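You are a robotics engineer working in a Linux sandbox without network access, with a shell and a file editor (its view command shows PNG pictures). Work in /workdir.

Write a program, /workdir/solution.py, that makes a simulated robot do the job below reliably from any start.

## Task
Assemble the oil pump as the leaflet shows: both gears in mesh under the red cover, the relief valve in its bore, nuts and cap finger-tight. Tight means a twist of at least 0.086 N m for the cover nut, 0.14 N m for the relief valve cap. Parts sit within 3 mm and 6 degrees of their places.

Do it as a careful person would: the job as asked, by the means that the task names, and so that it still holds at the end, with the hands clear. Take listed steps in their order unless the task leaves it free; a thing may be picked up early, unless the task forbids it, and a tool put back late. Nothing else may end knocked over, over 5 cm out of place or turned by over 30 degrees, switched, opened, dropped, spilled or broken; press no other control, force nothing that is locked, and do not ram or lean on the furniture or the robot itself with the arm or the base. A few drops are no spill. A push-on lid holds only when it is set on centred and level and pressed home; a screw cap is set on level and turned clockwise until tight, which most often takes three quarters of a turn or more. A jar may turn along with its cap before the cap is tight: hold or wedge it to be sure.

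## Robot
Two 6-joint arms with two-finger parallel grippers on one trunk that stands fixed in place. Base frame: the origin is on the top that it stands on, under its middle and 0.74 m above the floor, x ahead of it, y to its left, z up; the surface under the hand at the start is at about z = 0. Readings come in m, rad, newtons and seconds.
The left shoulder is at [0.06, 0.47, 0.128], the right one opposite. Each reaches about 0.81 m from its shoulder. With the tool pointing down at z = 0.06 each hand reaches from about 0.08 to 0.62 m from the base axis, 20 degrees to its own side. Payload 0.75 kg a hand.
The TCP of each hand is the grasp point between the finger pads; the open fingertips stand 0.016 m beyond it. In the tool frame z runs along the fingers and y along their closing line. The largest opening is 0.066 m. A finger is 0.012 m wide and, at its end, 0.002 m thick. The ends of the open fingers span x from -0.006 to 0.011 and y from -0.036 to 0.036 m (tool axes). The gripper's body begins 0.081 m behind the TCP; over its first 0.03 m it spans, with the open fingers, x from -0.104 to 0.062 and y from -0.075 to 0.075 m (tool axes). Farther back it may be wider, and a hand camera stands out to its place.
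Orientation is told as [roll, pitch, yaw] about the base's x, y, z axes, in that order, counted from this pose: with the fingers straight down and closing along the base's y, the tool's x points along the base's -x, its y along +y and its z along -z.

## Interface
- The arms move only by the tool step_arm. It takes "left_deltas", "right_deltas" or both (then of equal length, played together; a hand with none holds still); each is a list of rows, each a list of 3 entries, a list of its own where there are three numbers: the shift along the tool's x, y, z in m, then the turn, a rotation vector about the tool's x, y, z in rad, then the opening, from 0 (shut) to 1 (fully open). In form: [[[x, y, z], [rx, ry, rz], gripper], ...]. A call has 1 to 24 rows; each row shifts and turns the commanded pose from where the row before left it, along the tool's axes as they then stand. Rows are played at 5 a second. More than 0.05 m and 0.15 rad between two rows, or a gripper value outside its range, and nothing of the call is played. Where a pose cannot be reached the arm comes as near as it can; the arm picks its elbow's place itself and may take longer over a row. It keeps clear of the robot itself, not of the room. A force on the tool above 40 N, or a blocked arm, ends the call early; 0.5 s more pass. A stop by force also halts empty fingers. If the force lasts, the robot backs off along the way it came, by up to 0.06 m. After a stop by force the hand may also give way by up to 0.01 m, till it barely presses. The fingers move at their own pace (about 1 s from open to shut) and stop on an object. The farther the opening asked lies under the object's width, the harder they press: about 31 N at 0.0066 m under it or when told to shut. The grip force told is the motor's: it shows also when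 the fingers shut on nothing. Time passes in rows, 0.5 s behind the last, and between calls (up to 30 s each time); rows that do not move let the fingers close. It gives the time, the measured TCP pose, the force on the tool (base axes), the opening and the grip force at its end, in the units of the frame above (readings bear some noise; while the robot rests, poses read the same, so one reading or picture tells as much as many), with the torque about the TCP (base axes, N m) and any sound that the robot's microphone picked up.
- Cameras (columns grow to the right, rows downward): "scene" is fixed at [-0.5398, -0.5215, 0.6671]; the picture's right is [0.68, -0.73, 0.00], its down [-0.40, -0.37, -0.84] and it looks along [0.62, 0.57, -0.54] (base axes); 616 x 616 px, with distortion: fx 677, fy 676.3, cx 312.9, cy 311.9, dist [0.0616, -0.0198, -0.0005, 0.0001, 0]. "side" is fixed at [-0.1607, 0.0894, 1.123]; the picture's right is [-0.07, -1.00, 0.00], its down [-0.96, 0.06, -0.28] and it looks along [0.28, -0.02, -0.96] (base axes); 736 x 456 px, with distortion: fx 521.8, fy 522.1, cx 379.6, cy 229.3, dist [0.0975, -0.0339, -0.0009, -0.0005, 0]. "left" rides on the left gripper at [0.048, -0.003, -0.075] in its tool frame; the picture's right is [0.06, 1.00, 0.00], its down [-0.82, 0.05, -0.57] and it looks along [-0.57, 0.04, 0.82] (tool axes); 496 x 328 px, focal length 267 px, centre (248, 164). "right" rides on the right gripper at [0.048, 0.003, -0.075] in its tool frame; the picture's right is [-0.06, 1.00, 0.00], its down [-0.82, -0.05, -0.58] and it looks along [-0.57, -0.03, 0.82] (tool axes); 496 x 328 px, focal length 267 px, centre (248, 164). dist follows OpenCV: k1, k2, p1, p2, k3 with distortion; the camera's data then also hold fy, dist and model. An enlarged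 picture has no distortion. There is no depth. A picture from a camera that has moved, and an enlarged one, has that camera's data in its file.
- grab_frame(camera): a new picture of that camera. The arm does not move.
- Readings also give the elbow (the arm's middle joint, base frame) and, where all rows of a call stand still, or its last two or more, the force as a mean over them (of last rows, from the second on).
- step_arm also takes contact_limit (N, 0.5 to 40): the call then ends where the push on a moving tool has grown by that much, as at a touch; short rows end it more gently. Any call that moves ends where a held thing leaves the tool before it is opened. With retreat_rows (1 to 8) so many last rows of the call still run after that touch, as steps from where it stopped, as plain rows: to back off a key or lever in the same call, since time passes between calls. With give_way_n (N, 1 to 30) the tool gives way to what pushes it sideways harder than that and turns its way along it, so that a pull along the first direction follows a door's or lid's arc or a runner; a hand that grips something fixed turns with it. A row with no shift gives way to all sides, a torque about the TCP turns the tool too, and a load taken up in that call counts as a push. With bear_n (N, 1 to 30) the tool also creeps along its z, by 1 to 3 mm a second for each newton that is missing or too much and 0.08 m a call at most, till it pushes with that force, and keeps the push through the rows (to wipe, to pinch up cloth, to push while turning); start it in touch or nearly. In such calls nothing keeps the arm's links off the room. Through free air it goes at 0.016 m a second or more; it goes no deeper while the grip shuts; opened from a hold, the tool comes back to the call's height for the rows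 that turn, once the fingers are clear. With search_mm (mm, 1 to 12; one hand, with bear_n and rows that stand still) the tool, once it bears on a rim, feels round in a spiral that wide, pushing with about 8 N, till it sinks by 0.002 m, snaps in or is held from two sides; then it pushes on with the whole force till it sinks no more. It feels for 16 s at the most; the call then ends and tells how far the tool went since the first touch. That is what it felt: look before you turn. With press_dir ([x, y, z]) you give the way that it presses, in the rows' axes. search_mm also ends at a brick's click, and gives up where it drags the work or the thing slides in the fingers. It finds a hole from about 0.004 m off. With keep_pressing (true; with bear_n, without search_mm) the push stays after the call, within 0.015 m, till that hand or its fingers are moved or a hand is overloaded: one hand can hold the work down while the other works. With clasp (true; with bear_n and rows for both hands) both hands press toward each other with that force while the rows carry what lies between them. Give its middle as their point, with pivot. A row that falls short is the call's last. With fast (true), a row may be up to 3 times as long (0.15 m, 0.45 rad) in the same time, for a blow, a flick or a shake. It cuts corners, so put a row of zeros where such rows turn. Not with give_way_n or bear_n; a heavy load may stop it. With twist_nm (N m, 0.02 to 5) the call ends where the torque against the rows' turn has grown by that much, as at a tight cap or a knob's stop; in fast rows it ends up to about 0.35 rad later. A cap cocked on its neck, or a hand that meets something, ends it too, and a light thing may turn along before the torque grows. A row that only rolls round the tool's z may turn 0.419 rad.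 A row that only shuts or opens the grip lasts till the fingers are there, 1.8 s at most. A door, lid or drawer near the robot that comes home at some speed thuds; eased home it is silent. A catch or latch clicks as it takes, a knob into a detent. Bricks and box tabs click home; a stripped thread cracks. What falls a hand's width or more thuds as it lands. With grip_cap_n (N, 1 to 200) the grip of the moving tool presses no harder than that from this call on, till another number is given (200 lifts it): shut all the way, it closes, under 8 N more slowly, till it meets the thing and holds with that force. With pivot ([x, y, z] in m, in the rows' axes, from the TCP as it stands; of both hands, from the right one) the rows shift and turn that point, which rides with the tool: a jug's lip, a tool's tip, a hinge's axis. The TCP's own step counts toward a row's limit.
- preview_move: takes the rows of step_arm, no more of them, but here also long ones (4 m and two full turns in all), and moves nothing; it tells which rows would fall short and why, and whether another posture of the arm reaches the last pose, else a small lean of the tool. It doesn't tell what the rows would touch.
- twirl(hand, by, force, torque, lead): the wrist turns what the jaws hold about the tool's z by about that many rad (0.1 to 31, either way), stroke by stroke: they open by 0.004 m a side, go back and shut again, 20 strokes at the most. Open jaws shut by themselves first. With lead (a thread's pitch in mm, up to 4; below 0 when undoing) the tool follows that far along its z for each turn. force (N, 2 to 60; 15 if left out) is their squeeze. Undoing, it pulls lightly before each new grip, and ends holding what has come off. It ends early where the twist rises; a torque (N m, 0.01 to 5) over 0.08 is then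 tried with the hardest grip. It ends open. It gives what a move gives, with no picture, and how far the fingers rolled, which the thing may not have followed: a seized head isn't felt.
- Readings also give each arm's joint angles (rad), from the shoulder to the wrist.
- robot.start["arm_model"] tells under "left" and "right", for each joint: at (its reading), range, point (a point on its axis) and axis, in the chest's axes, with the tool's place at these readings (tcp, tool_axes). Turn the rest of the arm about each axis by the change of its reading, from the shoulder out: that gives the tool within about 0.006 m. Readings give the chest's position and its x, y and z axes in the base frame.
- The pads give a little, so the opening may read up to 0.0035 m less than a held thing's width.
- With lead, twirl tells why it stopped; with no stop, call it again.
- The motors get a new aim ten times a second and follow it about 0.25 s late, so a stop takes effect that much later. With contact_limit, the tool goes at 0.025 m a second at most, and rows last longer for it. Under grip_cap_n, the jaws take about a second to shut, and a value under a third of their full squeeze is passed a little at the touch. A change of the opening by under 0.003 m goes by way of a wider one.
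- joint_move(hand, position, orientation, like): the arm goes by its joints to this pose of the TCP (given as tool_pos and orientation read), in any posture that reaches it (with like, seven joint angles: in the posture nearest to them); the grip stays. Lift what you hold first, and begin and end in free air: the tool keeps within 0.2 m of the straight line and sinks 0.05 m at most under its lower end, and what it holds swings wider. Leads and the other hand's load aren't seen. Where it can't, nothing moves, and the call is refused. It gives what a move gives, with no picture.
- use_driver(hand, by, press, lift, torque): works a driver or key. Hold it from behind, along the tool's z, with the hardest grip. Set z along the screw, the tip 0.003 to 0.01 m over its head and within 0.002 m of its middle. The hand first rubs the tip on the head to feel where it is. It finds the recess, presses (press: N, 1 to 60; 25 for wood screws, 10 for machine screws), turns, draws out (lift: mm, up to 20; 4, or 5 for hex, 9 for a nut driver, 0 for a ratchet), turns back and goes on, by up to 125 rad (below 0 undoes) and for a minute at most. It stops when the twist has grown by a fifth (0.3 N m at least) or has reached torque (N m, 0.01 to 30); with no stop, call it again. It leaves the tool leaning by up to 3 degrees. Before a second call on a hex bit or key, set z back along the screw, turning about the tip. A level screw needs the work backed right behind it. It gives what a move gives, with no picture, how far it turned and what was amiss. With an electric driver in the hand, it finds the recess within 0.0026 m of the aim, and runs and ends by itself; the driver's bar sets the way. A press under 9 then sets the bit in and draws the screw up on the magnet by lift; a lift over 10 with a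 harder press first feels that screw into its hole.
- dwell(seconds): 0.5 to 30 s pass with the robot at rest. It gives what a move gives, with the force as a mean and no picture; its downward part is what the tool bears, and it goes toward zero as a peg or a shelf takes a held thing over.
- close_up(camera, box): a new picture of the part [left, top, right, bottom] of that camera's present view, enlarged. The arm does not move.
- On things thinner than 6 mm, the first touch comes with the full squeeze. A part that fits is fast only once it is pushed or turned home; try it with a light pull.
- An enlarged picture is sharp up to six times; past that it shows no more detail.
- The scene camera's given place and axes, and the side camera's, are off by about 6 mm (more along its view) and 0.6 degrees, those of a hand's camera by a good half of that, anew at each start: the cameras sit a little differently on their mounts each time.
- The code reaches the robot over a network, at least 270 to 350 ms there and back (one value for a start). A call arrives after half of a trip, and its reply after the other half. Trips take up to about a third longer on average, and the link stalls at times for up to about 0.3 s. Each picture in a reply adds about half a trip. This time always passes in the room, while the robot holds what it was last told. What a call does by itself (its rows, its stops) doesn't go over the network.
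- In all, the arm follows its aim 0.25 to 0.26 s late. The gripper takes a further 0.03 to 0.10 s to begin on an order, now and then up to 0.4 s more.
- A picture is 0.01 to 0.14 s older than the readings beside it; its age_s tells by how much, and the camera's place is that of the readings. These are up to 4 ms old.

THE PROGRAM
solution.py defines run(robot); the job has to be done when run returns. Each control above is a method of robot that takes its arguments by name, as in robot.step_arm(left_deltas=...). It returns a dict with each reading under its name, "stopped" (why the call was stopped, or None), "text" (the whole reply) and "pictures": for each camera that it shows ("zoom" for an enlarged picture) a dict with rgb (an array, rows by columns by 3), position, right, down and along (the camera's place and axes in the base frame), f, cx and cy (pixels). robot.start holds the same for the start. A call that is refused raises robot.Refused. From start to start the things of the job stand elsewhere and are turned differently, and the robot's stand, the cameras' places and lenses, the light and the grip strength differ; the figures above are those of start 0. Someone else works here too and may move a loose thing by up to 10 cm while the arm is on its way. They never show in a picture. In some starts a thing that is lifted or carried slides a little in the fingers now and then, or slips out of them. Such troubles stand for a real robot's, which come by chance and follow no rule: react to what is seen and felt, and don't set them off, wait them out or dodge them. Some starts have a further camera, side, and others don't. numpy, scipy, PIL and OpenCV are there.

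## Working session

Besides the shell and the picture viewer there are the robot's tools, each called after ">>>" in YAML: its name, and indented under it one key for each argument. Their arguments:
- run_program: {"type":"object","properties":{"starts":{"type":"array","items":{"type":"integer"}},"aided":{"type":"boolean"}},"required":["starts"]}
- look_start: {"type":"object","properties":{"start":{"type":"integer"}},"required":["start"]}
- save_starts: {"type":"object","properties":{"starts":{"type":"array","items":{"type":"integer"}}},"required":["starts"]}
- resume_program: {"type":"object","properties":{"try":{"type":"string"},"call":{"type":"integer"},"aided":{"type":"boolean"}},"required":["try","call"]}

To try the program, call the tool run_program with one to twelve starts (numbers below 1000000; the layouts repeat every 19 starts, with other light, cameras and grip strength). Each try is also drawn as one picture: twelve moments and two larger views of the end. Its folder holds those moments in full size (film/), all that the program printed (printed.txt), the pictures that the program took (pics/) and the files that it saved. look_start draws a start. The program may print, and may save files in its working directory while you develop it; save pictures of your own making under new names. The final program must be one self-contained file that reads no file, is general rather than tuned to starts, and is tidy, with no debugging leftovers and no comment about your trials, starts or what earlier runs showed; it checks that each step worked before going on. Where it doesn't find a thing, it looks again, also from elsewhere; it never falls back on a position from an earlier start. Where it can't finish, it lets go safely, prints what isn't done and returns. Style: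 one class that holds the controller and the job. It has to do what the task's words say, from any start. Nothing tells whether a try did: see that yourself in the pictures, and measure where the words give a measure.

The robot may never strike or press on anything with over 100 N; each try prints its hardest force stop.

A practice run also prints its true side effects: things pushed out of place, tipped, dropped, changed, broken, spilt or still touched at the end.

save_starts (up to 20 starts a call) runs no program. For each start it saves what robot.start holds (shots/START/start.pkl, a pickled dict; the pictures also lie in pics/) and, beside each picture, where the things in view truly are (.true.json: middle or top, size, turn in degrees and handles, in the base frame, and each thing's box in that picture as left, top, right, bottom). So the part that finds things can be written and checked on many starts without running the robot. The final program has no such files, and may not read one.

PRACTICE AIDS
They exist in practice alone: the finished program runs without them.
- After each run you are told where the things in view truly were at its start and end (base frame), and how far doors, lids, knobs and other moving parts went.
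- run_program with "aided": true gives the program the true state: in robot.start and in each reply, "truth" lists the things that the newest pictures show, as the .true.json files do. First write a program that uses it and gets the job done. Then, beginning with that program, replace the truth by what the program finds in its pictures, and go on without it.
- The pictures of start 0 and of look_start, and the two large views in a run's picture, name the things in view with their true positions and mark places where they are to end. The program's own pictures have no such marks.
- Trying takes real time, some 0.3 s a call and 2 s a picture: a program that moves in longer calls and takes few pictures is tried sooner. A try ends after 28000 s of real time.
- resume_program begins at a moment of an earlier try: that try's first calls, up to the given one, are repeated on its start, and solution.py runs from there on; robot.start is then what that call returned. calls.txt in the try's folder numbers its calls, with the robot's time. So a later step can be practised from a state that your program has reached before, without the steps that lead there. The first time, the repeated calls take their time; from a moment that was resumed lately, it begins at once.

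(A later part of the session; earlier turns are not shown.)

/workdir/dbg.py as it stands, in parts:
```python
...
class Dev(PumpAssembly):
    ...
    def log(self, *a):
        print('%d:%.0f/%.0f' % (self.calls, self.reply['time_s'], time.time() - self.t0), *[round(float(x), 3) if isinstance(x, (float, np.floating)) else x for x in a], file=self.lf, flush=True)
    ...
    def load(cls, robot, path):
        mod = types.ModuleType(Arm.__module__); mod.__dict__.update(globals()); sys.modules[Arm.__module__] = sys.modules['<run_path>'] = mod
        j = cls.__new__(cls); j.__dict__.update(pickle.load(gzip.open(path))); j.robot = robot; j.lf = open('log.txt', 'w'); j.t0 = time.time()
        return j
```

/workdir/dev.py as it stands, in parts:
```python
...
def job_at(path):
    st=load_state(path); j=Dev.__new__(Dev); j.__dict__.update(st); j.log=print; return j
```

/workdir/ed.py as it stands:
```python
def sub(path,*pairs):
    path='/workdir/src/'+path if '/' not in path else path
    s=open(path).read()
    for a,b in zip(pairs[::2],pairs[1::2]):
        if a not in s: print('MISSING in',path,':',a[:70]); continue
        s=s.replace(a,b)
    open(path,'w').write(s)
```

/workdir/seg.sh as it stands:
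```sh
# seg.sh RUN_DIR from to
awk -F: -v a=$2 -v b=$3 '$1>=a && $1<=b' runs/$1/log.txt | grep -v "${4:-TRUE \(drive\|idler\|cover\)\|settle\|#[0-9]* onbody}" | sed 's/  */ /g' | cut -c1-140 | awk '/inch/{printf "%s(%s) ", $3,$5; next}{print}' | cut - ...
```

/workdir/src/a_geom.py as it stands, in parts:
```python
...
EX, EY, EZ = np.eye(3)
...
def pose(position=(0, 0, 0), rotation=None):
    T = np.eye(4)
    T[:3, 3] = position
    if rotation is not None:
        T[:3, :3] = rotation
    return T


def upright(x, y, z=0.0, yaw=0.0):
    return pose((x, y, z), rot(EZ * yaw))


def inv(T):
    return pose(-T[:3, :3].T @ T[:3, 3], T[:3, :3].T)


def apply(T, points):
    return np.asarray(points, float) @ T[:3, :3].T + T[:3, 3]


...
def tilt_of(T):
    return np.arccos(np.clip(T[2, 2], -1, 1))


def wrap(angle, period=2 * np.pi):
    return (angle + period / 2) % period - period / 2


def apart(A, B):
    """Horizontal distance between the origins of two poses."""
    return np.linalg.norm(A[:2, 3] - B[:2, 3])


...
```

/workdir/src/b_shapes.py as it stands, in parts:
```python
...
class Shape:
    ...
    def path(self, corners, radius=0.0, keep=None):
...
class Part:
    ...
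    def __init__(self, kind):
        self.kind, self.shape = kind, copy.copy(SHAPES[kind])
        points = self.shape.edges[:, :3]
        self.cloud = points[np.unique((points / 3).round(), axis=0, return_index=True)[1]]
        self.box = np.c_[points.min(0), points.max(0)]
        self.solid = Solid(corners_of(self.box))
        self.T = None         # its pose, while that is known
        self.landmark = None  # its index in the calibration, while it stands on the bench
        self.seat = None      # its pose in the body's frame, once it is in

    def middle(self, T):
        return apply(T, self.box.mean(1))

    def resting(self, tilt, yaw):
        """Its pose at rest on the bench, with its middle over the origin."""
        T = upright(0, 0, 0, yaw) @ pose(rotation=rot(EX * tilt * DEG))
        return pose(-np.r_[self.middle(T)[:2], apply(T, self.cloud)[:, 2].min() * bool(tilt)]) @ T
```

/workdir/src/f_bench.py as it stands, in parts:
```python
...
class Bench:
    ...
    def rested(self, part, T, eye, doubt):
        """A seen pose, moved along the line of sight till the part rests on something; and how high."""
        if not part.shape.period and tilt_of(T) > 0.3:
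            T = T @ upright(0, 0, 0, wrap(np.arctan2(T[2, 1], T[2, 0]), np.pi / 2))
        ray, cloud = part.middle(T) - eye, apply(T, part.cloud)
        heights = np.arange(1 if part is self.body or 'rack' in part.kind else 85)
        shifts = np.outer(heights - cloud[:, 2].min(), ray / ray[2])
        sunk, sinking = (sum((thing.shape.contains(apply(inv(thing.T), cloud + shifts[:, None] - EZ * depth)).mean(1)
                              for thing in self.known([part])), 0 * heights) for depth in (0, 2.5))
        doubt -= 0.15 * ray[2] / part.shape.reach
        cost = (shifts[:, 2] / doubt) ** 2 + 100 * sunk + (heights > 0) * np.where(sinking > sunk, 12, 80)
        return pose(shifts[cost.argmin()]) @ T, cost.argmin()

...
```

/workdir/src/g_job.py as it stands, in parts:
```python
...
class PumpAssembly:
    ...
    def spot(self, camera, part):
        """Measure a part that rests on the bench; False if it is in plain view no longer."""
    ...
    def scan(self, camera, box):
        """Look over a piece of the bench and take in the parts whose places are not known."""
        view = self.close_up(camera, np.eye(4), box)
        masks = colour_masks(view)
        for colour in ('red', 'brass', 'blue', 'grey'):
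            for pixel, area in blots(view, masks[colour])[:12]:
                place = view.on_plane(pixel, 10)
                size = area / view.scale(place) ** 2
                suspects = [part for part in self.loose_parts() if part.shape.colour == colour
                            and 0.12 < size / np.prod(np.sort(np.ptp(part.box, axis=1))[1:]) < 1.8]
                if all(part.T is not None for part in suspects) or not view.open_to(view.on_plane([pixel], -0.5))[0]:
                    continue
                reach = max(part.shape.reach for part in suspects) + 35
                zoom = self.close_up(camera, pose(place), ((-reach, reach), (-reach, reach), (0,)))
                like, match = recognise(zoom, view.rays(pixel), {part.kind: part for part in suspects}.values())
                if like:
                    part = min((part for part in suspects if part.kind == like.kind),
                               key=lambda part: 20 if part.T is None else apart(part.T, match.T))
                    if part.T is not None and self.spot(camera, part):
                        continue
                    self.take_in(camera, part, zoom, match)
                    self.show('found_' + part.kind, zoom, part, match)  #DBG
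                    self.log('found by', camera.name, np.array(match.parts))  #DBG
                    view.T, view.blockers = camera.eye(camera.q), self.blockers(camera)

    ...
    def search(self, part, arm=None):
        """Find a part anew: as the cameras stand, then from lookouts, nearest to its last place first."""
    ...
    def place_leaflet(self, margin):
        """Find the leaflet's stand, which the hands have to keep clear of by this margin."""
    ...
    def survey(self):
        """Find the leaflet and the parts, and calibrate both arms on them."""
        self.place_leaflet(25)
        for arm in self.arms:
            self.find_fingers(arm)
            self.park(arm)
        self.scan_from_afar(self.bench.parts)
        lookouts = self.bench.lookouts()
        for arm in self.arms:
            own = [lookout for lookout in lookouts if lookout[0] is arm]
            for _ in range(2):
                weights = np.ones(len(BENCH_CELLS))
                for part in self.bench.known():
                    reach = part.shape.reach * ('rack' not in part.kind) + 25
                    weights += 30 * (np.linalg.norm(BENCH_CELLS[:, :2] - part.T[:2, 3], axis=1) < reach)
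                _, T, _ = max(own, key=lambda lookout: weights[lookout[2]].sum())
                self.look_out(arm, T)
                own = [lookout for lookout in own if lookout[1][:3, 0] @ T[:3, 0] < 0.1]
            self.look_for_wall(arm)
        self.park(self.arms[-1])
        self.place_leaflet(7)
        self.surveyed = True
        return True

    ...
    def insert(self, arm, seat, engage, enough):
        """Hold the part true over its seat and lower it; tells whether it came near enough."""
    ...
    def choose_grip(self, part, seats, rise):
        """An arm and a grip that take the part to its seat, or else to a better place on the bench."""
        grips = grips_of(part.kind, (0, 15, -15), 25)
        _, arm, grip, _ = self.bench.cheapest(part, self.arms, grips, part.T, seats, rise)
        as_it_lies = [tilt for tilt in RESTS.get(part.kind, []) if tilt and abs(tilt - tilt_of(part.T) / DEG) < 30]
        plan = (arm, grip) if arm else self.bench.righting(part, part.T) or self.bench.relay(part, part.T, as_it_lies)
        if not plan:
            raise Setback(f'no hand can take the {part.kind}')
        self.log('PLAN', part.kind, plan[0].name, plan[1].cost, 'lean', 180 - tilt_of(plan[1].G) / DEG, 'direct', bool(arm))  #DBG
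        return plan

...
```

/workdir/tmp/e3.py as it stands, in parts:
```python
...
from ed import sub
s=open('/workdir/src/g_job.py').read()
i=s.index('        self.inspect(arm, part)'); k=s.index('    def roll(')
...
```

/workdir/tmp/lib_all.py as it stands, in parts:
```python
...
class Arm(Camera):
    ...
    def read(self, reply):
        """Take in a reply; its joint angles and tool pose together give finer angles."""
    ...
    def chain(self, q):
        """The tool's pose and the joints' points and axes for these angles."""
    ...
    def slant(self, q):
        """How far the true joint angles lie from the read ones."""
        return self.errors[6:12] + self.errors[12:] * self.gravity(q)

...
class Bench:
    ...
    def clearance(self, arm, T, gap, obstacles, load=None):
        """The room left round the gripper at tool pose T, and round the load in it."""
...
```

```bash
cd /workdir && sh seg.sh 028_start38 549 580 'settle\|hold change\|lower' 40; echo; sh seg.sh 028_start39 518 632 'settle\|hold change\|lower\|TRUE \(drive\|idler\|cover\|nut\)' 90
```

```text
549:1296/1869 TRUE spring [ 147. -169. 25.] 110.0 0
549:1296/1869 #150 held_spring share 0.751 245 T [ 145.4 -174.64 24.76] yaw -6.3 tilt 2.1 lm None
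551:1302/1872 INDUCED spring 98.56 [128.27 -92.34 121.85] 0.0
551:1302/1872 SETBACK induced drop
554:1308/1874 SEARCH spring
555:1308/1875 TRUE spring [ 154. -128. 0.] 111.0 90
556:1308/1876 #151 found_spring share 0.672 296 T [ 165.25 -128.72 8.35] yaw -67.8 tilt 97.0 lm None
556:1308/1876 found by right [0.32 0.67 0.81 2.13]
556:1308/1877 PLAN spring right 50.0 lean 60.0 direct False
559:1320/1881 travel right 4 [ 109.53 -151.44 60.42] [-0.63 -1.44 1.42 -0.11 -0.41 0.2 ]
560:1320/1882 #152 look_spring share 0.778 329 T [ 164.93 -130.12 10.2 ] yaw -69.7 tilt 101.1 lm None
562:1323/1883 #153 look_spring share 0.801 331 T [ 165.02 -130.32 9.1 ] yaw -69.5 tilt 98.7 lm None
564:1327/1885 gap 10.9 force 33.2
565:1327/1885 TRUE spring [ 154. -127. 0.] 112.0 89
565:1327/1887 #154 held_spring share 0.662 260 T [ 165.94 -129.25 5.89] yaw -69.1 tilt 99.4 lm None
567:1331/1890 TRUE spring [ 145. -130. 20.] 112.0 90
567:1331/1892 #155 held_spring share 0.634 262 T [ 157.7 -132.07 25.69] yaw -68.9 tilt 98.1 lm None
567:1331/1892 PUT DOWN spring 0 [ 240. -140. 0.]
569:1343/1899 travel right 4 [ 246.28 -150.95 47.79] [ 1.29 -1.31 0.83 0.21 -0.01 -0.73]
570:1343/1899 TRUE spring [ 241. -134. 14.] 32.0 173
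570:1343/1899 #156 held_spring share 0.685 260 T [ 238.46 -138.84 13.94] yaw -148.9 tilt 1.8 lm None
578:1356/1906 TRUE spring [ 242. -132. 0.] 31.0 180
578:1356/1906 #157 look_spring share 0.737 308 T [119.79 -29.94 6.38] yaw -139.6 tilt 2.0 lm None
578:1356/1918 SETBACK no hand can take the spring
578:1356/1931 SETBACK no hand can take the spring
578:1356/1943 SETBACK no hand can take the spring
578:1356/1956 SETBACK no hand can take the spring
578:1356/1968 SETBACK no hand can take the spring
578:1356/1981 SETBACK no hand can take the spring
578:1356/1993 SETBACK no hand can take the spring
578:1356/2004 SETBACK no hand can take the spring
578:1356/2016 SETBACK no hand can take the spring
578:1356/2028 SETBACK no hand can take the spring
578:1356/2040 SETBACK no hand can take the spring
578:1356/2052 SETBACK no hand can take the spring
578:1356/2052 FAILED spring no hand can take the spring
578:1356/2052 STATE FAIL cpu 638.445
578:1356/2052 left [-3.56 -0.81 0.12 -0.08 0.04 -0.09] [-0.15 0.49 -0.35 2.99 -1.24 -0.76 0. -0.03 -0.12 0.24 -0.19 0. ] [-0.5 -1.53 -1.33 0
578:1356/2052 right [-5.21 0.05 5.58 -0.1 0.14 0.23] [ 0.77 0.09 0.71 -4.6 0.65 -2.34 0. 0. -0.06 0.12 -0.08 0. ] [ 0.88 -1.56 3.9 1.08 2.15
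579:1356/2063 STATE DONE spring cpu 638.553

518:948/1145 TRUE spring [ 171. -253. 25.] 118.0 1
518:948/1145 #156 held_spring share 0.751 265 T [ 173.36 -252.24 23.65] yaw -6.1 tilt 1.6 lm None
520:953/1147 INDUCED spring 71.312 [ 140.97 -255.52 108.49] 0.0
520:953/1147 SETBACK induced drop
523:959/1150 SEARCH spring
524:959/1150 TRUE spring [ 173. -267. -2.] -172.0 90
527:959/1154 #157 found_spring share 0.795 351 T [ 178.11 -280.45 4.99] yaw -170.3 tilt 86.1 lm None
527:959/1154 found by side [0.34 0.79 0.95 2.42]
527:959/1156 PLAN spring right 38.0 lean 36.0 direct False
530:970/1160 travel right 4 [ 167.16 -216.42 56.23] [-0.42 -0.5 1.18 -0.13 -0.18 -0.07]
531:970/1161 #158 look_spring share 0.802 353 T [ 177.75 -275.07 4.9 ] yaw -171.0 tilt 82.2 lm None
535:976/1164 #159 look_spring share 0.862 225 T [ 175.76 -268.33 4.89] yaw -174.4 tilt 82.0 lm None
537:978/1165 #160 look_spring share 0.815 222 T [ 175.4 -266.84 4.89] yaw -175.4 tilt 81.9 lm None
539:982/1167 gap 0.0 force 23.3
542:987/1169 SETBACK the fingers did not close well on the spring
542:987/1171 PLAN spring right 44.0 lean 48.0 direct False
544:996/1177 travel right 4 [ 170.78 -209.36 63.31] [ 0.25 -0.36 0.07 -0.35 -0.12 -0.09]
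545:996/1178 TRUE spring [ 172. -267. -2.] -172.0 90
545:996/1179 #161 look_spring share 0.759 357 T [ 177.18 -279.34 4.98] yaw -170.8 tilt 85.9 lm None
547:998/1180 #162 look_spring share 0.761 356 T [ 177.17 -279.33 4.97] yaw -170.6 tilt 85.4 lm None
547:998/1180 SETBACK there is no room for the fingers round the spring
550:1004/1186 PLAN spring left 38.0 lean 36.0 direct False
552:1012/1189 travel right 4 [ 330. -470. 170.] [ 1.51 -0.25 0.5 0.05 -0.06 0.09]
554:1022/1194 travel left 4 [ 166.62 -215.75 56.75] [-1. -0.89 -2.49 0.2 0.02 -0.34]
555:1022/1194 #163 look_spring share 0.828 354 T [ 178.99 -301.43 5.02] yaw -171.1 tilt 87.6 lm None
560:1030/1198 #164 look_spring share 0.608 227 T [ 181.67 -313.33 5.03] yaw -170.7 tilt 88.5 lm None
562:1032/1200 TRUE body [ 42. -249.67 0. ] -170.0 0
562:1032/1200 TRUE plunger [ 51. -299. 34.] 88.0 0
562:1032/1200 #165 lost_spring share 0.56 357 T [ 178.06 -304.84 7.53] yaw -171.6 tilt 91.6 lm None
562:1032/1200 SEARCH spring
572:1050/1225 travel left 4 [330. 470. 170.] [-1.68 -0.1 -0.09 0.06 -0.13 -0.26]
573:1055/1227 travel right 4 [ 333.95 -446.03 230. ] [-0.1 2.72 -0.54 0.28 -0.29 0.37]
575:1055/1229 #166 found_spring share 0.833 348 T [ 172.82 -252.97 5.05] yaw 8.8 tilt 89.4 lm None
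575:1055/1229 found by right [0.51 0.83 0.92 2.78]
575:1055/1229 SETBACK the spring was not where it had been
578:1061/1237 PLAN spring right 74.0 lean 60.0 direct False
580:1075/1242 travel right 4 [ 193.29 -303.08 63.65] [-0.11 0.51 1.05 0.07 -0.03 -0.45]
581:1075/1243 #167 look_spring share 0.611 296 T [ 174.46 -253.29 9.04] yaw 6.5 tilt 98.5 lm None
583:1079/1245 #168 look_spring share 0.785 307 T [ 175.18 -253.84 10.04] yaw 5.7 tilt 100.8 lm None
583:1079/1245 SETBACK there is no room for the fingers round the spring
586:1085/1259 PLAN spring right 68.0 lean 96.0 direct False
588:1100/1265 travel right 4 [ 177.71 -279.11 73.74] [-0.25 -0.68 -0.12 -0.35 0.09 0.29]
589:1100/1266 #169 look_spring share 0.749 334 T [ 172.62 -254.97 10.26] yaw 9.1 tilt 101.3 lm None
592:1104/1268 #170 look_spring share 0.756 357 T [ 172.52 -255.2 10.16] yaw 8.7 tilt 101.0 lm None
594:1108/1270 gap 10.9 force 29.4
595:1108/1271 TRUE spring [ 171. -267. -2.] -172.0 90
595:1108/1273 #171 held_spring share 0.777 300 T [ 171.24 -252.47 3.56] yaw 8.4 tilt 84.8 lm None
597:1112/1275 TRUE spring [ 172. -270. 23.] -173.0 90
597:1112/1275 #172 held_spring share 0.799 284 T [ 172.17 -254.65 27.89] yaw 8.1 tilt 85.1 lm None
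597:1112/1281 PUT DOWN spring 90 [140. -26. 5.06]
598:1120/1286 travel right 4 [140.26 -52.42 31.69] [ 1.23 0.19 -1.25 -0.15 -0.04 0.01]
599:1120/1286 TRUE spring [140. -41. 13.] -171.0 95
599:1120/1289 #173 held_spring share 0.718 284 T [138.68 -26.16 21.36] yaw 0.3 tilt 90.2 lm None
608:1135/1297 TRUE spring [145. -41. 0.] -1.0 90
608:1135/1297 #174 look_spring share 0.86 350 T [143.39 -26.51 5.01] yaw -0.2 tilt 87.4 lm None
608:1135/1298 PLAN spring right 50.0 lean 60.0 direct False
610:1143/1301 travel right 4 [143.21 -79.12 65.63] [-0.12 0.7 -0.87 0.02 -0.06 0.1 ]
611:1143/1302 #175 look_spring share 0.603 307 T [144.03 -27.37 8.28] yaw -0.4 tilt 96.9 lm None
611:1143/1302 SETBACK a pose is out of the reach of the right arm
614:1148/1311 PLAN spring right 74.0 lean 60.0 direct False
615:1157/1314 travel right 4 [156.14 -85.8 59.72] [ 0.63 0.56 0.34 0.31 0.31 -0.16]
616:1157/1315 #176 look_spring share 0.692 302 T [145.19 -27.99 11.71] yaw -4.3 tilt 104.5 lm None
616:1157/1315 SETBACK a pose is out of the reach of the right arm
619:1163/1324 PLAN spring right 62.0 lean 84.0 direct False
621:1176/1329 travel right 4 [142.22 -67.85 70.32] [ 2.62 0.09 0.01 0.12 -0.37 -0.33]
622:1176/1330 #177 look_spring share 0.711 356 T [142.73 -30.72 12.74] yaw 1.4 tilt 106.9 lm None
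624:1179/1332 #178 look_spring share 0.646 350 T [142.99 -33.17 11.75] yaw -0.1 tilt 104.6 lm None
626:1183/1334 gap 10.9 force 28.9
627:1183/1334 TRUE spring [145. -40. 0.] -3.0 90
627:1183/1337 #179 held_spring share 0.713 289 T [143.31 -28.84 7.47] yaw -1.4 tilt 83.9 lm None
629:1186/1339 TRUE spring [146. -45. 26.] -10.0 90
629:1186/1339 #180 held_spring share 0.714 294 T [144.73 -31.99 31.64] yaw -1.4 tilt 83.1 lm None
629:1186/1339 SETBACK there is no room to set the spring down
629:1186/1340 SETBACK there is no room to set the spring down
629:1186/1340 SETBACK there is no room to set the spring down
629:1186/1341 SETBACK there is no room to set the spring down
629:1186/1341 SETBACK there is no room to set the spring down
629:1186/1341 SETBACK there is no room to set the spring down
629:1186/1341 FAILED spring there is no room to set the spring down
629:1186/1341 STATE FAIL cpu 195.821
629:1186/1341 left [-3.68 -2.4 5.73 -0.19 -0.08 -0.21] [-1.37 -0.1 0.78 2.47 2.06 1.3 0. -0.07 -0.03 -0.17 0.13 0. ] [-0.68 7.34 -6.23 -0.47
629:1186/1341 right [-1.58 1.09 -0.22 0.16 -0.14 0.17] [ 1.17 0.59 -0.03 -0.56 -2.44 -1.74 0. -0. 0.07 -0.06 0.02 0. ] [ 1.35 4.39 -2.49 1.5
630:1186/1344 TRUE spring [146. -44. 27.] -14.0 91
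```

```bash
cd /workdir && cat mont.py; ls runs/028_start47/v08*; grep "rack" runs/028_start47/log.txt | cut -c1-150
```

```text
import sys,cv2,numpy as np,os
def mont(files,out,n=3,w=None,label=True):
    ims=[]
    for f in files:
        im=cv2.imread(f) if isinstance(f,str) else f
        if w: im=cv2.resize(im,(w,int(im.shape[0]*w/im.shape[1])),interpolation=cv2.INTER_CUBIC if w>im.shape[1] else cv2.INTER_AREA)
        im=im.copy()
        if label and isinstance(f,str): cv2.putText(im,os.path.basename(f),(4,14),0,.45,(0,255,255),1)
        ims.append(im)
    H=max(i.shape[0] for i in ims);W=max(i.shape[1] for i in ims)
    ims=[cv2.copyMakeBorder(i,0,H-i.shape[0],0,W-i.shape[1],0) for i in ims]
    n=min(n,len(ims))
    while len(ims)%n: ims.append(ims[0]*0)
    cv2.imwrite(out,np.vstack([np.hstack(ims[j:j+n]) for j in range(0,len(ims),n)]))
if __name__=='__main__':
    mont(sys.argv[4:],sys.argv[1],int(sys.argv[2]),int(sys.argv[3]) or None)
runs/028_start47/v080_found_cover.jpg
runs/028_start47/v081_look_cover.jpg
runs/028_start47/v082_look_cover.jpg
runs/028_start47/v083_held_cover.jpg
runs/028_start47/v084_found_cover.jpg
runs/028_start47/v085_look_cover.jpg
runs/028_start47/v086_look_cover.jpg
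runs/028_start47/v087_look_cover.jpg
runs/028_start47/v088_look_cover.jpg
runs/028_start47/v089_held_cover.jpg
8:8/13 #2 found_gear rack share 0.701 405 T [202.05 295.26   0.03] yaw 89.7 tilt 0.0 lm 1
9:8/16 #3 found_valve rack share 0.661 322 T [ 197.38 -116.69   -0.  ] yaw 88.2 tilt 0.0 lm 2
```

```bash
cd /workdir && python3 mont.py tmp/m.png 3 0 runs/028_start47/v085* runs/028_start47/v086* runs/028_start38/v157* runs/028_start39/v160* runs/028_start39/v163* runs/028_start39/v176*; cat src/c_view.py
```

```text
# -------------------------------------------------------------------- vision

def camera_pose(picture):
    axes = np.c_[picture['right'], picture['down'], picture['along']]
    return pose(np.array(picture['position']) * 1000, rot(rotvec(axes)))


class View:
    """An undistorted picture, its camera's pose T, and what may hide things in it."""
    BINS = 12

    def __init__(self, picture, T, blockers=()):
        self.rgb = np.ascontiguousarray(picture['rgb'])
        self.f = picture['f']
        self.centre = np.array([picture['cx'], picture['cy']]) - 0.5
        self.size = np.array(self.rgb.shape[1::-1])
        self.T = T
        self.blockers = list(blockers)
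        self.cache = {}

    def moved(self, T):
        """The same view, told in another frame."""
        other = copy.copy(self)
        other.T, other.blockers = T @ self.T, [(blocker, T @ at) for blocker, at in self.blockers]
        return other

    def project(self, points):
        local = apply(inv(self.T), points)
        return local[..., :2] / np.maximum(local[..., 2:], 1) * self.f + self.centre

    def rays(self, pixels):
        flat = (np.asarray(pixels, float) - self.centre) / self.f
        return unit(np.concatenate([flat, np.ones_like(flat[..., :1])], -1)) @ self.T[:3, :3].T

    def on_plane(self, pixels, z):
        rays = self.rays(pixels)
        return self.T[:3, 3] + rays * (z - self.T[2, 3]) / np.minimum(rays[..., 2:], -1e-3)

    def scale(self, point):
        """Pixels per millimetre at a point."""
        return self.f / max((point - self.T[:3, 3]) @ self.T[:3, 2], 1)

    def gradients(self, shrink=1.0):
        """Colour gradients along the columns and the rows, relative to the brightness nearby."""
        if shrink not in self.cache:
            image = self.rgb.astype(np.float32)
            if shrink > 1:
                image = cv2.resize(image, None, fx=1 / shrink, fy=1 / shrink,
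                                   interpolation=cv2.INTER_AREA)
            image = cv2.GaussianBlur(image, (0, 0), 0.9 if shrink == 1 else 0.7)
            grey = image.mean(2)
            gain = 12.5 / (cv2.GaussianBlur(grey, (0, 0), 8)[..., None] + 30)
            image += image - grey[..., None]
            self.cache[shrink] = [cv2.Sobel(image, -1, *d) * gain for d in ((1, 0), (0, 1))]
        return self.cache[shrink]

    def edge_maps(self, shrink):
        """For each direction of an edge's normal, how well such an edge fits near each pixel."""
        if ('maps', shrink) not in self.cache:
            gx, gy = self.gradients(shrink)
            xx, yy, xy = (gx * gx).mean(2), (gy * gy).mean(2), (gx * gy).mean(2)
            power, twice = np.hypot(xx - yy, 2 * xy), np.arctan2(2 * xy, xx - yy)
            maps = []
            for k in range(self.BINS):
                fit = power / (power + 3) * np.maximum(np.cos(twice - 2 * np.pi * k / self.BINS), 0) ** 3
                fit = cv2.GaussianBlur(fit.astype(np.float32), (0, 0), 0.8)
                maps.append(fit - 0.5 * cv2.blur(fit, (13, 13)))
            self.cache['maps', shrink] = maps
        return self.cache['maps', shrink]

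    def open_to(self, points):
        """Which points lie in the picture and behind none of the blockers."""
        pixels = self.project(points)
        seen = ((pixels > 2) & (pixels < self.size - 3)).all(1)
        for blocker, T in self.blockers:
            back = inv(T)
            seen[seen] = ~blocker.hides(apply(back, points[seen]), apply(back, self.T[:3, 3]))
        return seen

    def outline(self, shape, T):
        """The visible edge samples of a shape at T: indices, points, pixels, normals."""
        eye = apply(inv(T), self.T[:3, 3])
        points, tangents, radii = shape.edges[:, :3], shape.edges[:, 3:6], shape.edges[:, 6:]
        across = np.cross(tangents, unit(eye - points))
        points = points + radii * unit(across)
        seen = self.open_to(apply(T, points)) & (np.linalg.norm(across, axis=1) > 0.25)
        seen[seen] = ~shape.hides(points[seen], eye)
        placed = apply(T, points[seen])
        pixels = self.project(placed)
        along = unit(self.project(apply(T, points[seen] + 0.05 * tangents[seen])) - pixels)
        return np.flatnonzero(seen), placed, pixels, along[:, ::-1] * (1, -1)

    def edges_near(self, pixels, normals, span, keep=4):
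        """Offsets along the normals, and strengths, of the best edges within span pixels."""
        shrink = float(max(1, int(span / 12)))
        steps = np.arange(-np.ceil(span / shrink) - 1, np.ceil(span / shrink) + 2)
        grid = ((pixels[:, None] + 0.5) / shrink - 0.5 + normals[:, None] * steps[:, None])
        gx, gy = (cv2.remap(g, grid.astype(np.float32), None, cv2.INTER_LINEAR)
                  for g in self.gradients(shrink))
        nx, ny = normals[:, 0, None, None], normals[:, 1, None, None]
        level = np.sqrt(((gx * nx + gy * ny) ** 2).mean(2))
        skew = np.sqrt(((gx * ny - gy * nx) ** 2).mean(2))[:, 1:-1]
        before, here, after = level[:, :-2], level[:, 1:-1], level[:, 2:]
        strength = np.where((here > before) & (here >= after), np.maximum(here - 1.2 * skew - 0.3, 0), 0)
        offset = steps[1:-1] + 0.5 * (after - before) / np.maximum(2 * here - before - after, 1e-6)
        best = np.argsort(-strength, axis=1)[:, :keep]
        strength = np.take_along_axis(strength, best, 1)
        offset = np.where(strength > 0, np.take_along_axis(offset, best, 1), 0)
        return offset * shrink, strength / (strength + 2)

    def slopes(self, points, normals, origin):
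        """Pixels that edge samples move along their normals per step of their pose."""
        local = apply(inv(self.T), points)
        by_point = np.c_[normals, -(normals * local[:, :2]).sum(1) / local[:, 2]]
        by_point = (by_point * self.f / local[:, 2:]) @ self.T[:3, :3].T
        return np.c_[by_point, np.cross(points - origin, by_point)]

    def slide(self, shape, T, span, grain):
        """Slide the outline by up to span mm over the picture: best score and pixel shift."""
        scale = self.scale(apply(T, EZ * shape.height / 2))
        shrink = max(1.0, round(scale * grain * 2) / 2)
        _, _, pixels, normals = self.outline(shape, T)
        if len(pixels) < 20:
            return 0.0, np.zeros(2)
        some = slice(None, None, 1 + len(pixels) // 300)
        n = int(span * scale / shrink) + 1
        key = 'padded', shrink, n
        if key not in self.cache:
            self.cache[key] = [np.pad(m, n + 1) for m in self.edge_maps(shrink)]
        bins = np.round(np.arctan2(normals[some, 1], normals[some, 0]) / np.pi * self.BINS).astype(int)
        total = np.zeros((2 * n + 1, 2 * n + 1), np.float32)
        for (u, v), k in zip(((pixels[some] + 0.5) / shrink).astype(int) + 1, bins):
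            total += self.cache[key][k % self.BINS][v:v + 2 * n + 1, u:u + 2 * n + 1]
        _, best, _, at = cv2.minMaxLoc(total)
        return best / len(bins), (np.array(at) - n) * shrink


class Match:
    """A fitted pose, the share of its visible edges that were found, and their number."""

    def __init__(self, T, share=0.0, count=0, information=None):
        self.T, self.share, self.count, self.information = T, share, count, information


def refine(shape, T, views, slack, spans=(2.5, 1.2, 0.6, 0.4), anchor=None):
    """Draw a pose onto the pictures' edges; slack is its leeway about the anchor pose."""
    anchor = T if anchor is None else anchor
    stiffness = np.diag(1 / np.square(slack))
    for span in spans:
        found = []
        for view in views:
            _, points, pixels, normals = view.outline(shape, T)
            if len(points) >= 10:
                reach = max(span * view.scale(points.mean(0)), 2.5)
                offsets, strengths = view.edges_near(pixels, normals, reach)
                found.append((view.slopes(points, normals, T[:3, 3]) / reach, offsets / reach, strengths))
        if not found:
            return Match(T)
        slopes, offsets, strengths = (np.vstack(column) for column in zip(*found))
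        pull, step = between(T, anchor), np.zeros(6)
        for width in (0.7, 0.5, 0.4, 0.3, 0.25, 0.25, 0.25):
            misfit = offsets - (slopes @ step)[:, None]
            weights = strengths * np.exp(-0.5 * (misfit / width) ** 2)
            weights /= (weights.sum(1, keepdims=True) + 0.15) * 8 * width ** 2
            information = slopes.T @ (slopes * weights.sum(1, keepdims=True))
            step = np.linalg.solve(information + stiffness,
                                   slopes.T @ (weights * offsets).sum(1) + stiffness @ pull)
        T = nudged(T, step)
    hits = ((np.abs(misfit) < 0.5) & (strengths > 0.15)).any(1)
    return Match(T, hits.mean(), len(hits), information)


def locate(view, shape, T, span, turn, depth=0.0):
    """Find a shape within span mm, turn rad about its own z and depth mm in height of T."""
    turn, step = min(turn, shape.period / 2), min(2.4 / shape.reach, 0.17)
    middle, eye = apply(T, EZ * shape.height / 2), view.T[:3, 3]
    tries = []
    for k in range(-round(turn / step), round(turn / step) + 1):
        for level in range(-round(depth / 8), round(depth / 8) + 1):
            guess = raised(T @ upright(0, 0, 0, k * step), 8 * level)
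            tries.append((*view.slide(shape, guess, span, 0.9 if shape.reach > 30 else 0.5), guess))
    matches = []
    for _, shift, guess in sorted(tries, key=lambda t: -t[0])[:2]:
        swing = rot(np.cross(unit(middle - eye), view.rays(view.project(middle) + shift)))
        guess = pose(eye - swing @ eye, swing) @ guess
        spans = (3, 2, 1.2, 0.6, 0.4, 0.3)[shape.reach < 30:]
        matches.append(refine(shape, guess, [view], [10, 10, 10, 0.1, 0.1, 0.1], spans))
    return max(matches, key=lambda match: match.share)
```

View /workdir/tmp/m.png

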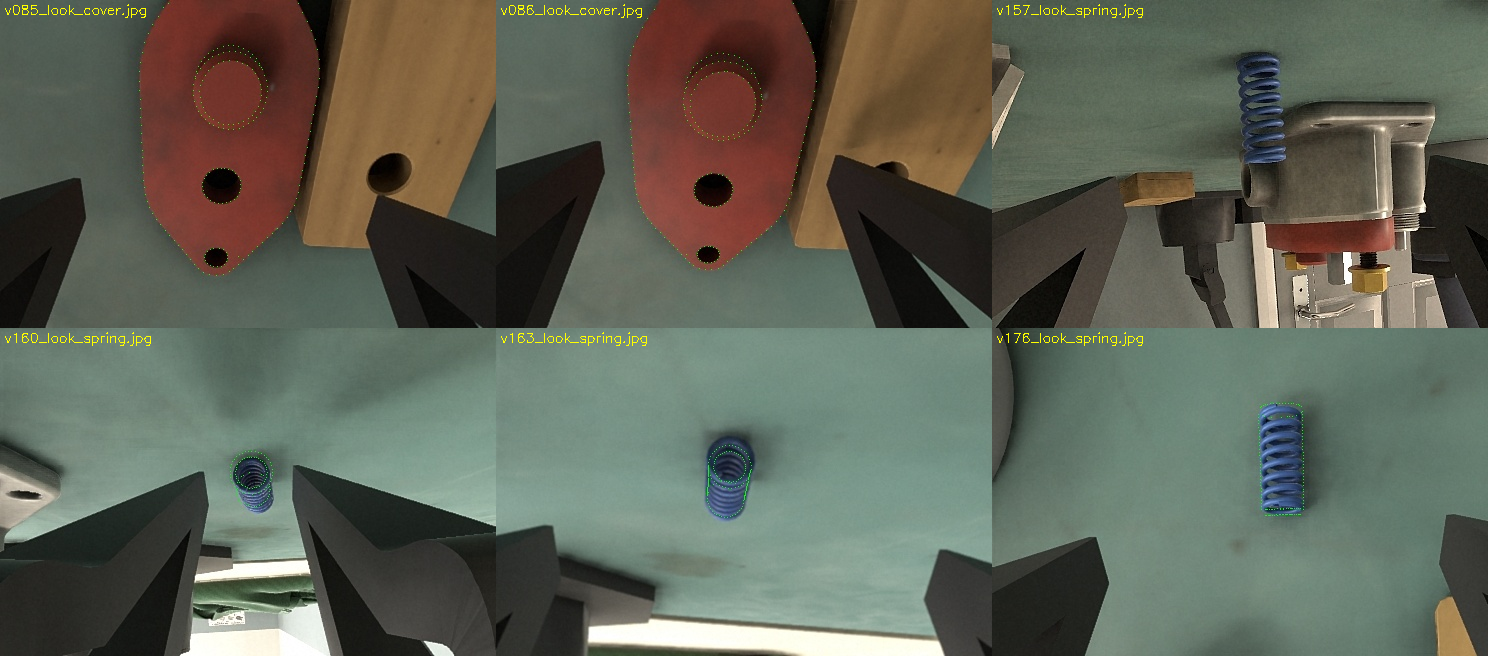

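```bash
cd /workdir && cat dev.py | head -40; cat > t30.py <<'E'
from dev import *
import glob
j=job_at(sorted(glob.glob('runs/028_start29/state_*'),key=lambda f:int(f.split('_')[-1].split('.')[0]))[-1])
mv=pickle.load(open('runs/028_start29/moves.pkl','rb'))
a=j.arms[1]
L=j.bench.fixtures['leaflet'][0]
for m in mv:
    if 1240<m[1]<1270 and m[0]=='right':
        q=m[4]; T,p,ax=a.chain(q+a.slant(q))
        d=[np.linalg.norm(L-x,axis=1).min() for x in p[2:]]
        fore=min(np.linalg.norm(L-x,axis=1).min() for x in np.linspace(p[2],p[4],20))
        print(round(m[1]),T[:3,3].round(),'wrist',p[4].round(),np.round(d),round(fore),'clear',j.bench.clearance(a,T,30,np.c_[L,0*L[:,0]]).round(1), apply(inv(T),L[np.linalg.norm(L-p[4],axis=1).argmin()]).round())
print(apply(inv(T),p).round(), p.round())
print(L.min(0),L.max(0))
E
python3 t30.py; ls runs/028_start29/film | head -20; grep -n "^58[0-9]\|^59[0-9]" runs/028_start29/calls.txt | cut -c1-80 | head -5
```

```text
import glob,pickle,os,sys,json,time
src=''.join(open(f).read() for f in sorted(glob.glob('/workdir/src/[a-y]_*.py')))
open('/workdir/tmp/lib_all.py','w').write(src)
exec(compile(src,'/workdir/tmp/lib_all.py','exec'))
from mont import mont
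np.set_printoptions(precision=2,suppress=True,linewidth=170)
NAMES={'oil pump body':'body','drive gear':'drive','idler gear':'idler','pump cover':'cover','cover nut':'nut','relief plunger':'plunger','relief spring':'spring','relief valve cap':'cap'}
def true_pose(t):
    k=NAMES[t['name']]; c=np.array(t['centre'])*1000
    T=upright(c[0],c[1],t['foot_top_z'][0]*1000,t['yaw']*DEG)
    if k=='body': T=T@pose((0,-11.5,0))
    return T
def draw(view,items,crop=None,out=500,gain=1.0):
    im=np.clip(view.rgb[:,:,::-1]*gain,0,255).astype('u1')
    px=[view.outline(s,T)[2] for s,T in items]
    l,t,r,b=0,0,im.shape[1],im.shape[0]
    if crop and len(px[0]):
        l,t=np.maximum(px[0].min(0)-crop,0).astype(int); r,b=np.minimum(px[0].max(0)+crop,view.size).astype(int)
    k=out/max(r-l,b-t)
    im=cv2.resize(im[t:b,l:r],None,fx=k,fy=k,interpolation=cv2.INTER_CUBIC)
    for p,c in zip(px,[(0,255,0),(255,0,255),(0,255,255),(255,255,0),(0,128,255)]*9):
        for u,v in (p+0.5-(l,t))*k-0.5: cv2.circle(im,(int(round(u*16)),int(round(v*16))),10,c,-1,cv2.LINE_AA,4)
    return im
def last(start=None):
    return sorted(glob.glob('/workdir/runs/*'+(f'_start{start}' if start is not None else '')))[-1]
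def undist(p):
    if 'dist' not in p: return p
    K=np.array([[p['f'],0,p['cx']-.5],[0,p['fy'],p['cy']-.5],[0,0,1]]); K2=K.copy(); K2[1,1]=p['f']
    q=dict(p); q['rgb']=cv2.undistort(p['rgb'],K,p['dist'],None,K2); return q
def load_state(path):
    import gzip,types
    exec(open('/workdir/dbg.py').read(),globals())
    m=types.ModuleType('x'); m.__dict__.update(globals()); sys.modules['<run_path>']=sys.modules['solution']=m
    return pickle.load(gzip.open(path))
def pic(d,n):
    k=[int(l.split()[0]) for l in open(d+'/calls.txt') if 'close_up' in l].index(n); n=sorted(int(os.path.basename(f).split('_')[0]) for f in glob.glob(d+'/pics/*_zoom.png'))[k]
    p=json.load(open(f'{d}/pics/{n:03d}_zoom.json')); p['rgb']=cv2.imread(f'{d}/pics/{n:03d}_zoom.png')[:,:,::-1]; return p
def job_at(path):
    st=load_state(path); j=Dev.__new__(Dev); j.__dict__.update(st); j.log=print; return j
1248 [196. -58.  63.] wrist [296. -54. 236.] [296. 177. 117. 121.] 117 clear 14.8 [-117.   -3. -210.]
1251 [183. -60.  26.] wrist [272. -57. 205.] [302. 183. 124. 122.] 124 clear 17.1 [-124.    1. -195.]
1252 [181. -60.  29.] wrist [269. -58. 208.] [304. 187. 128. 125.] 128 clear 20.1 [-128.    2. -194.]
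1254 [180. -59.  32.] wrist [269. -56. 211.] [305. 188. 130. 127.] 130 clear 22.5 [-130.   -1. -191.]
1256 [173. -59.  19.] wrist [275. -55. 190.] [294. 174. 114. 120.] 114 clear 12.1 [-114.   -4. -201.]
1258 [174. -58.  18.] wrist [276. -55. 190.] [294. 173. 113. 119.] 113 clear 11.3 [-113.   -4. -202.]
1259 [173. -59.  17.] wrist [276. -56. 188.] [293. 172. 112. 118.] 112 clear 10.2 [-112.   -3. -204.]
1261 [175. -61.  16.] wrist [278. -56. 187.] [292. 171. 110. 116.] 110 clear 8.6 [-110.   -2. -203.]
1262 [177. -59.  17.] wrist [279. -56. 188.] [292. 171. 110. 116.] 110 clear 8.4 [-110.   -1. -201.]
1268 [187. -60.  39.] wrist [289. -56. 210.] [293. 172. 111. 117.] 111 clear 10.1 [-111.   -0. -207.]
[[ 133. -408.   38.]
 [ 158. -409.   -4.]
 [ 184. -231. -251.]
 [  61.  -77. -217.]
 [  -0.    0. -200.]
 [  -0.   -0.  -95.]] [[  60. -470.   80.]
 [  60. -470.  128.]
 [ 161. -288.  352.]
 [ 246. -133.  258.]
 [ 289.  -56.  210.]
 [ 236.  -58.  120.]]
[ 302.1  -296.65    0.57] [499.94 125.98 265.75]
00_0s.png
01_43s.png
02_100s.png
03_149s.png
04_248s.png
05_349s.png
06_540s.png
07_741s.png
08_916s.png
09_1077s.png
10_1353s.png
11_1516s.png
580:580 1233.4 s step_arm
581:581 1235.1 s step_arm
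582:582 1237.2 s step_arm
583:583 1237.7 s close_up
584:584 1248.5 s step_arm
```

```bash
cd /workdir && cat > t31.py <<'E'
import glob,re,sys,numpy as np
for d in sorted(glob.glob('runs/%s_*'%sys.argv[1])):
    t=None;out=[]
    L=open(d+'/log.txt').read().splitlines()
    for l in L:
        if 'TRUE other leaflet' in l and t is None: t=[float(x) for x in re.findall(r'-?\d+\.?\d*',l.split('leaflet')[1])]
    if t is None: continue
    for l in L:
        if 'LEAFLET' in l:
            v=[float(x) for x in re.findall(r'-?\d+\.?\d*',l.split('LEAFLET')[1])]
            a=np.radians(t[3]); dx,dy=v[1]-t[0]*1e3,v[2]-t[1]*1e3
            out.append('%s %.2f (%.0f %.0f %.0f y%.1f)'%(l.split()[2],v[0],dx*np.cos(a)+dy*np.sin(a),-dx*np.sin(a)+dy*np.cos(a),v[3],v[4]-t[3]) if v[0]>.45 else '-')
    print(d[9:],*out,sep=' | ')
E
python3 t31.py 028
```

```text
start19 | side 0.80 (4 -1 11 y-0.3) | side 0.98 (3 16 1 y-0.5)
start24 | side 0.87 (-2 7 3 y0.9) | side 0.91 (-5 -0 5 y0.4)
start29 | - | scene 0.74 (3 -3 8 y-0.2) | side 1.00 (-0 19 1 y-0.2)
start36 | side 0.85 (-0 4 1 y0.0) | side 0.89 (3 1 4 y-0.2)
start38 | side 0.85 (-1 -4 1 y-0.5) | side 0.97 (8 13 3 y-0.7)
start39 | side 0.88 (2 2 1 y-0.1) | side 0.98 (-3 13 2 y0.2)
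start41 | side 0.81 (-5 -9 11 y0.2) | side 0.97 (-1 1 0 y0.5)
start42 | side 0.78 (3 0 7 y0.0) | side 0.82 (1 -5 8 y0.4)
start44 | side 0.73 (11 9 4 y0.3) | side 0.70 (9 -3 3 y0.3)
start45 | side 0.87 (-6 -3 9 y0.1) | - | scene 0.95 (15 -8 -7 y-0.6)
start46 | side 0.86 (0 -3 -1 y-0.9) | - | scene 0.97 (-13 9 4 y0.2)
start47 | side 0.86 (-3 3 8 y0.4) | side 0.86 (-4 -5 10 y0.7)
```

```bash
cd /workdir && cat ed.py && cp -r src tmp/src_bak3 && cat > tmp/e7.py <<'E'
import sys; sys.path.insert(0,'/workdir')
from ed import sub
sub('src/g_job.py','''                    if part.T is not None and self.spot(camera, part):
                        continue
''','''                    if any(self.spot(camera, other) for other in suspects
                           if other.T is not None and (other is part or apart(other.T, match.T) < 15)):
                        continue
''')
sub('src/b_shapes.py','''        points = self.shape.edges[:, :3]
''','''        points = self.shape.edges[:, :3]
        if 'rack' in kind:
            points = np.vstack([points * (1, share, 1) for share in (1, 0.6, 0.2)])
''')
sub('src/f_bench.py','''        """A seen pose, moved along the line of sight till the part rests on something; and how high."""
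        if not part.shape.period and tilt_of(T) > 0.3:
            T = T @ upright(0, 0, 0, wrap(np.arctan2(T[2, 1], T[2, 0]), np.pi / 2))
        ray, cloud = part.middle(T) - eye, apply(T, part.cloud)
''','''        """A seen pose, moved along the line of sight till the part rests on something; and how high."""
        if not part.shape.period and abs(T[2, 2]) < 0.45:
            level = part.resting(90, np.arctan2(T[0, 2], -T[1, 2]))
            T = pose(part.middle(T) - part.middle(level)) @ level
        ray, cloud = (part.middle(T) - eye) * 0.17 / part.shape.reach, apply(T, part.cloud)
''')
sub('src/f_bench.py','''cloud[:, 2].min(), ray / ray[2])''','''cloud[:, 2].min(), (ray * ray[2] + EZ) / (ray[2] ** 2 + 1))''')
sub('src/f_bench.py','''        doubt -= 0.15 * ray[2] / part.shape.reach
        cost = (shifts[:, 2] / doubt) ** 2 +''','''        cost = (shifts[:, 2] / (doubt + abs(ray[2]))) ** 2 +''')
sub('src/g_job.py','''        if not plan:
            raise''','''        if not plan:
            self.search(part)
            raise''')
sub('src/g_job.py','self.place_leaflet(7)','self.place_leaflet(15)')
E
python3 tmp/e7.py; cat t12.py; cat t29.py
```

```text
def sub(path,*pairs):
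    path='/workdir/src/'+path if '/' not in path else path
    s=open(path).read()
    for a,b in zip(pairs[::2],pairs[1::2]):
        if a not in s: print('MISSING in',path,':',a[:70]); continue
        s=s.replace(a,b)
    open(path,'w').write(s)
from dev import *
exec(open('dbg.py').read()); os.chdir('tmp/w0')
class R: pass
def layout(s):
    r=R(); r.start=pickle.load(open(f'/workdir/shots/{s}/start.pkl','rb')); j=Dev(r); d={}
    for c in('side','scene'):
        for t in json.load(open(f'/workdir/shots/{s}/pics/000_{c}.true.json'))['things']:
            if t['name'] in NAMES: d[(t['name'],tuple(t['centre']))]=t
    for t in d.values():
        p=next(p for p in j.bench.parts if p.T is None and p.kind==NAMES[t['name']]); p.T=true_pose(t)
        if t['tilt']: p.T=upright(*p.T[:2,3])@p.resting({46:44}.get(t['tilt'],t['tilt']),{8:2.6,10:-1.6,15:-1.5,17:1.5}[s])
    p=undist(r.start['pictures']['side']); j.bench.set_fixture('leaflet',apply(find_leaflet(View(p,camera_pose(p))).T,LEAFLET_POINTS),7)
    j.arms[0 if s in (8,16) else 1].walled=False
    return j
if __name__=='__main__':
  for s in list(range(19))[int(sys.argv[1])::2]:
    j=layout(s); out=[]; t0=time.time()
    for kind,seat,engage in STEPS:
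        part=next(p for p in j.bench.parts if p.kind==kind and p not in j.fitted); o=kind[:3]+':'
        try:
          for n in range(4):
            seats=j.seats_for(kind,seat); a,g=j.choose_grip(part,seats,engage+27); gs=[Grip(g.G,g.width)]
            c0=j.bench.pose_cost(a,part.T@g.G,g.wide,j.bench.obstacles([part]),backed(part.T@g.G,35))
            c,_,_,T=j.bench.cheapest(part,[a],gs,None,seats if g.G[2,2]<-.9 else [],engage+20)
            o+=a.name[0].upper()+('/%d'%round(180-tilt_of(g.G)/DEG) if g.G[2,2]>-.999 else '')
            if T is not None: o+='(%d,%d)'%(c0,c); break
            for tilt in RESTS.get(kind,[0]):
                c,_,_,T=j.bench.cheapest(part,[a],gs,None,j.bench.free_spots(part,tilt),35)
                if T is not None: break
            part.T=T; o+='>%d,%d,%d>'%(*T[:2,3],tilt)
          part.T=T; part.seat=inv(j.body.T)@T; j.fitted.append(part)
          if kind in THREADS: _,a,T,st=j.bench.sweep(part,part.T[:3,3],j.bench.obstacles([part])); o+="NOTURN" if a is None else a.name[0]+'%d'%round(st/DEG)
        except Setback as e: o+=' FAIL '+str(e); part.seat=seat; part.T=j.body.T@seat; j.fitted.append(part)
        out.append(o)
    print(s,round(time.time()-t0),*out,flush=True)
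# planner test for fallen parts
import sys; sys.path.insert(0,'/workdir')
from t12 import *
rng=np.random.default_rng(int(sys.argv[1]))
for n in range(int(sys.argv[2])):
    s=int(rng.integers(19)); j=layout(s); kind,tilt=[('spring',90),('plunger',90),('nut',105),('nut',180),('cap',90),('cap',180),('idler',90),('idler',44),('drive',90),('drive',112)][n%10]
    for part,seat,engage in j.steps:
        if part.kind==kind: break
        part.seat=seat; part.T=j.body.T@seat; j.fitted.append(part)
    ob=j.bench.obstacles([part]); tree=cKDTree(ob[ob[:,2]<60,:2]); c=part.T[:2,3]
    while True:
        T=upright(*(c+rng.normal(0,50,2)))@part.resting(tilt,rng.uniform(0,7))
        if tree.query(apply(T,part.cloud)[:,:2])[0].min()>5 and apart(T,j.body.T)>65 and 0<T[0,3]<320 and np.hypot(*T[:2,3])>50 and min(np.linalg.norm(T[:2,3]-a.base[:2]) for a in j.arms)>100: break
    part.T=T; o='%d %s %d %s: '%(s,kind,tilt,T[:2,3].round()); t0=time.time()
    try:
        for k in range(6):
            seats=j.seats_for(kind,seat); a,g=j.choose_grip(part,seats,engage+27); a.held=part; a.hold=inv(g.at(part.T))@part.T; a.width=g.width
            o+=a.name[0].upper()+'/%d'%round(180-tilt_of(g.G)/DEG)
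            if j.bench.cheapest(part,[a],[Grip(inv(a.hold),a.width)],None,seats if g.G[2,2]<-.9 else [],engage+20)[3] is not None: o+=' in'; break
            T=j.bench.resting_place(a); a.held=None
            if T is None: o+=' NOROOM'; break
            t=round(tilt_of(T)/DEG); o+='>%d '%t
            part.T=upright(*T[:2,3],0,1) if t<42 else T
        else: o+=' LOOP'
    except Setback as e: o+=' FAIL'
    print(o,'%.0fs'%(time.time()-t0),flush=True)
```

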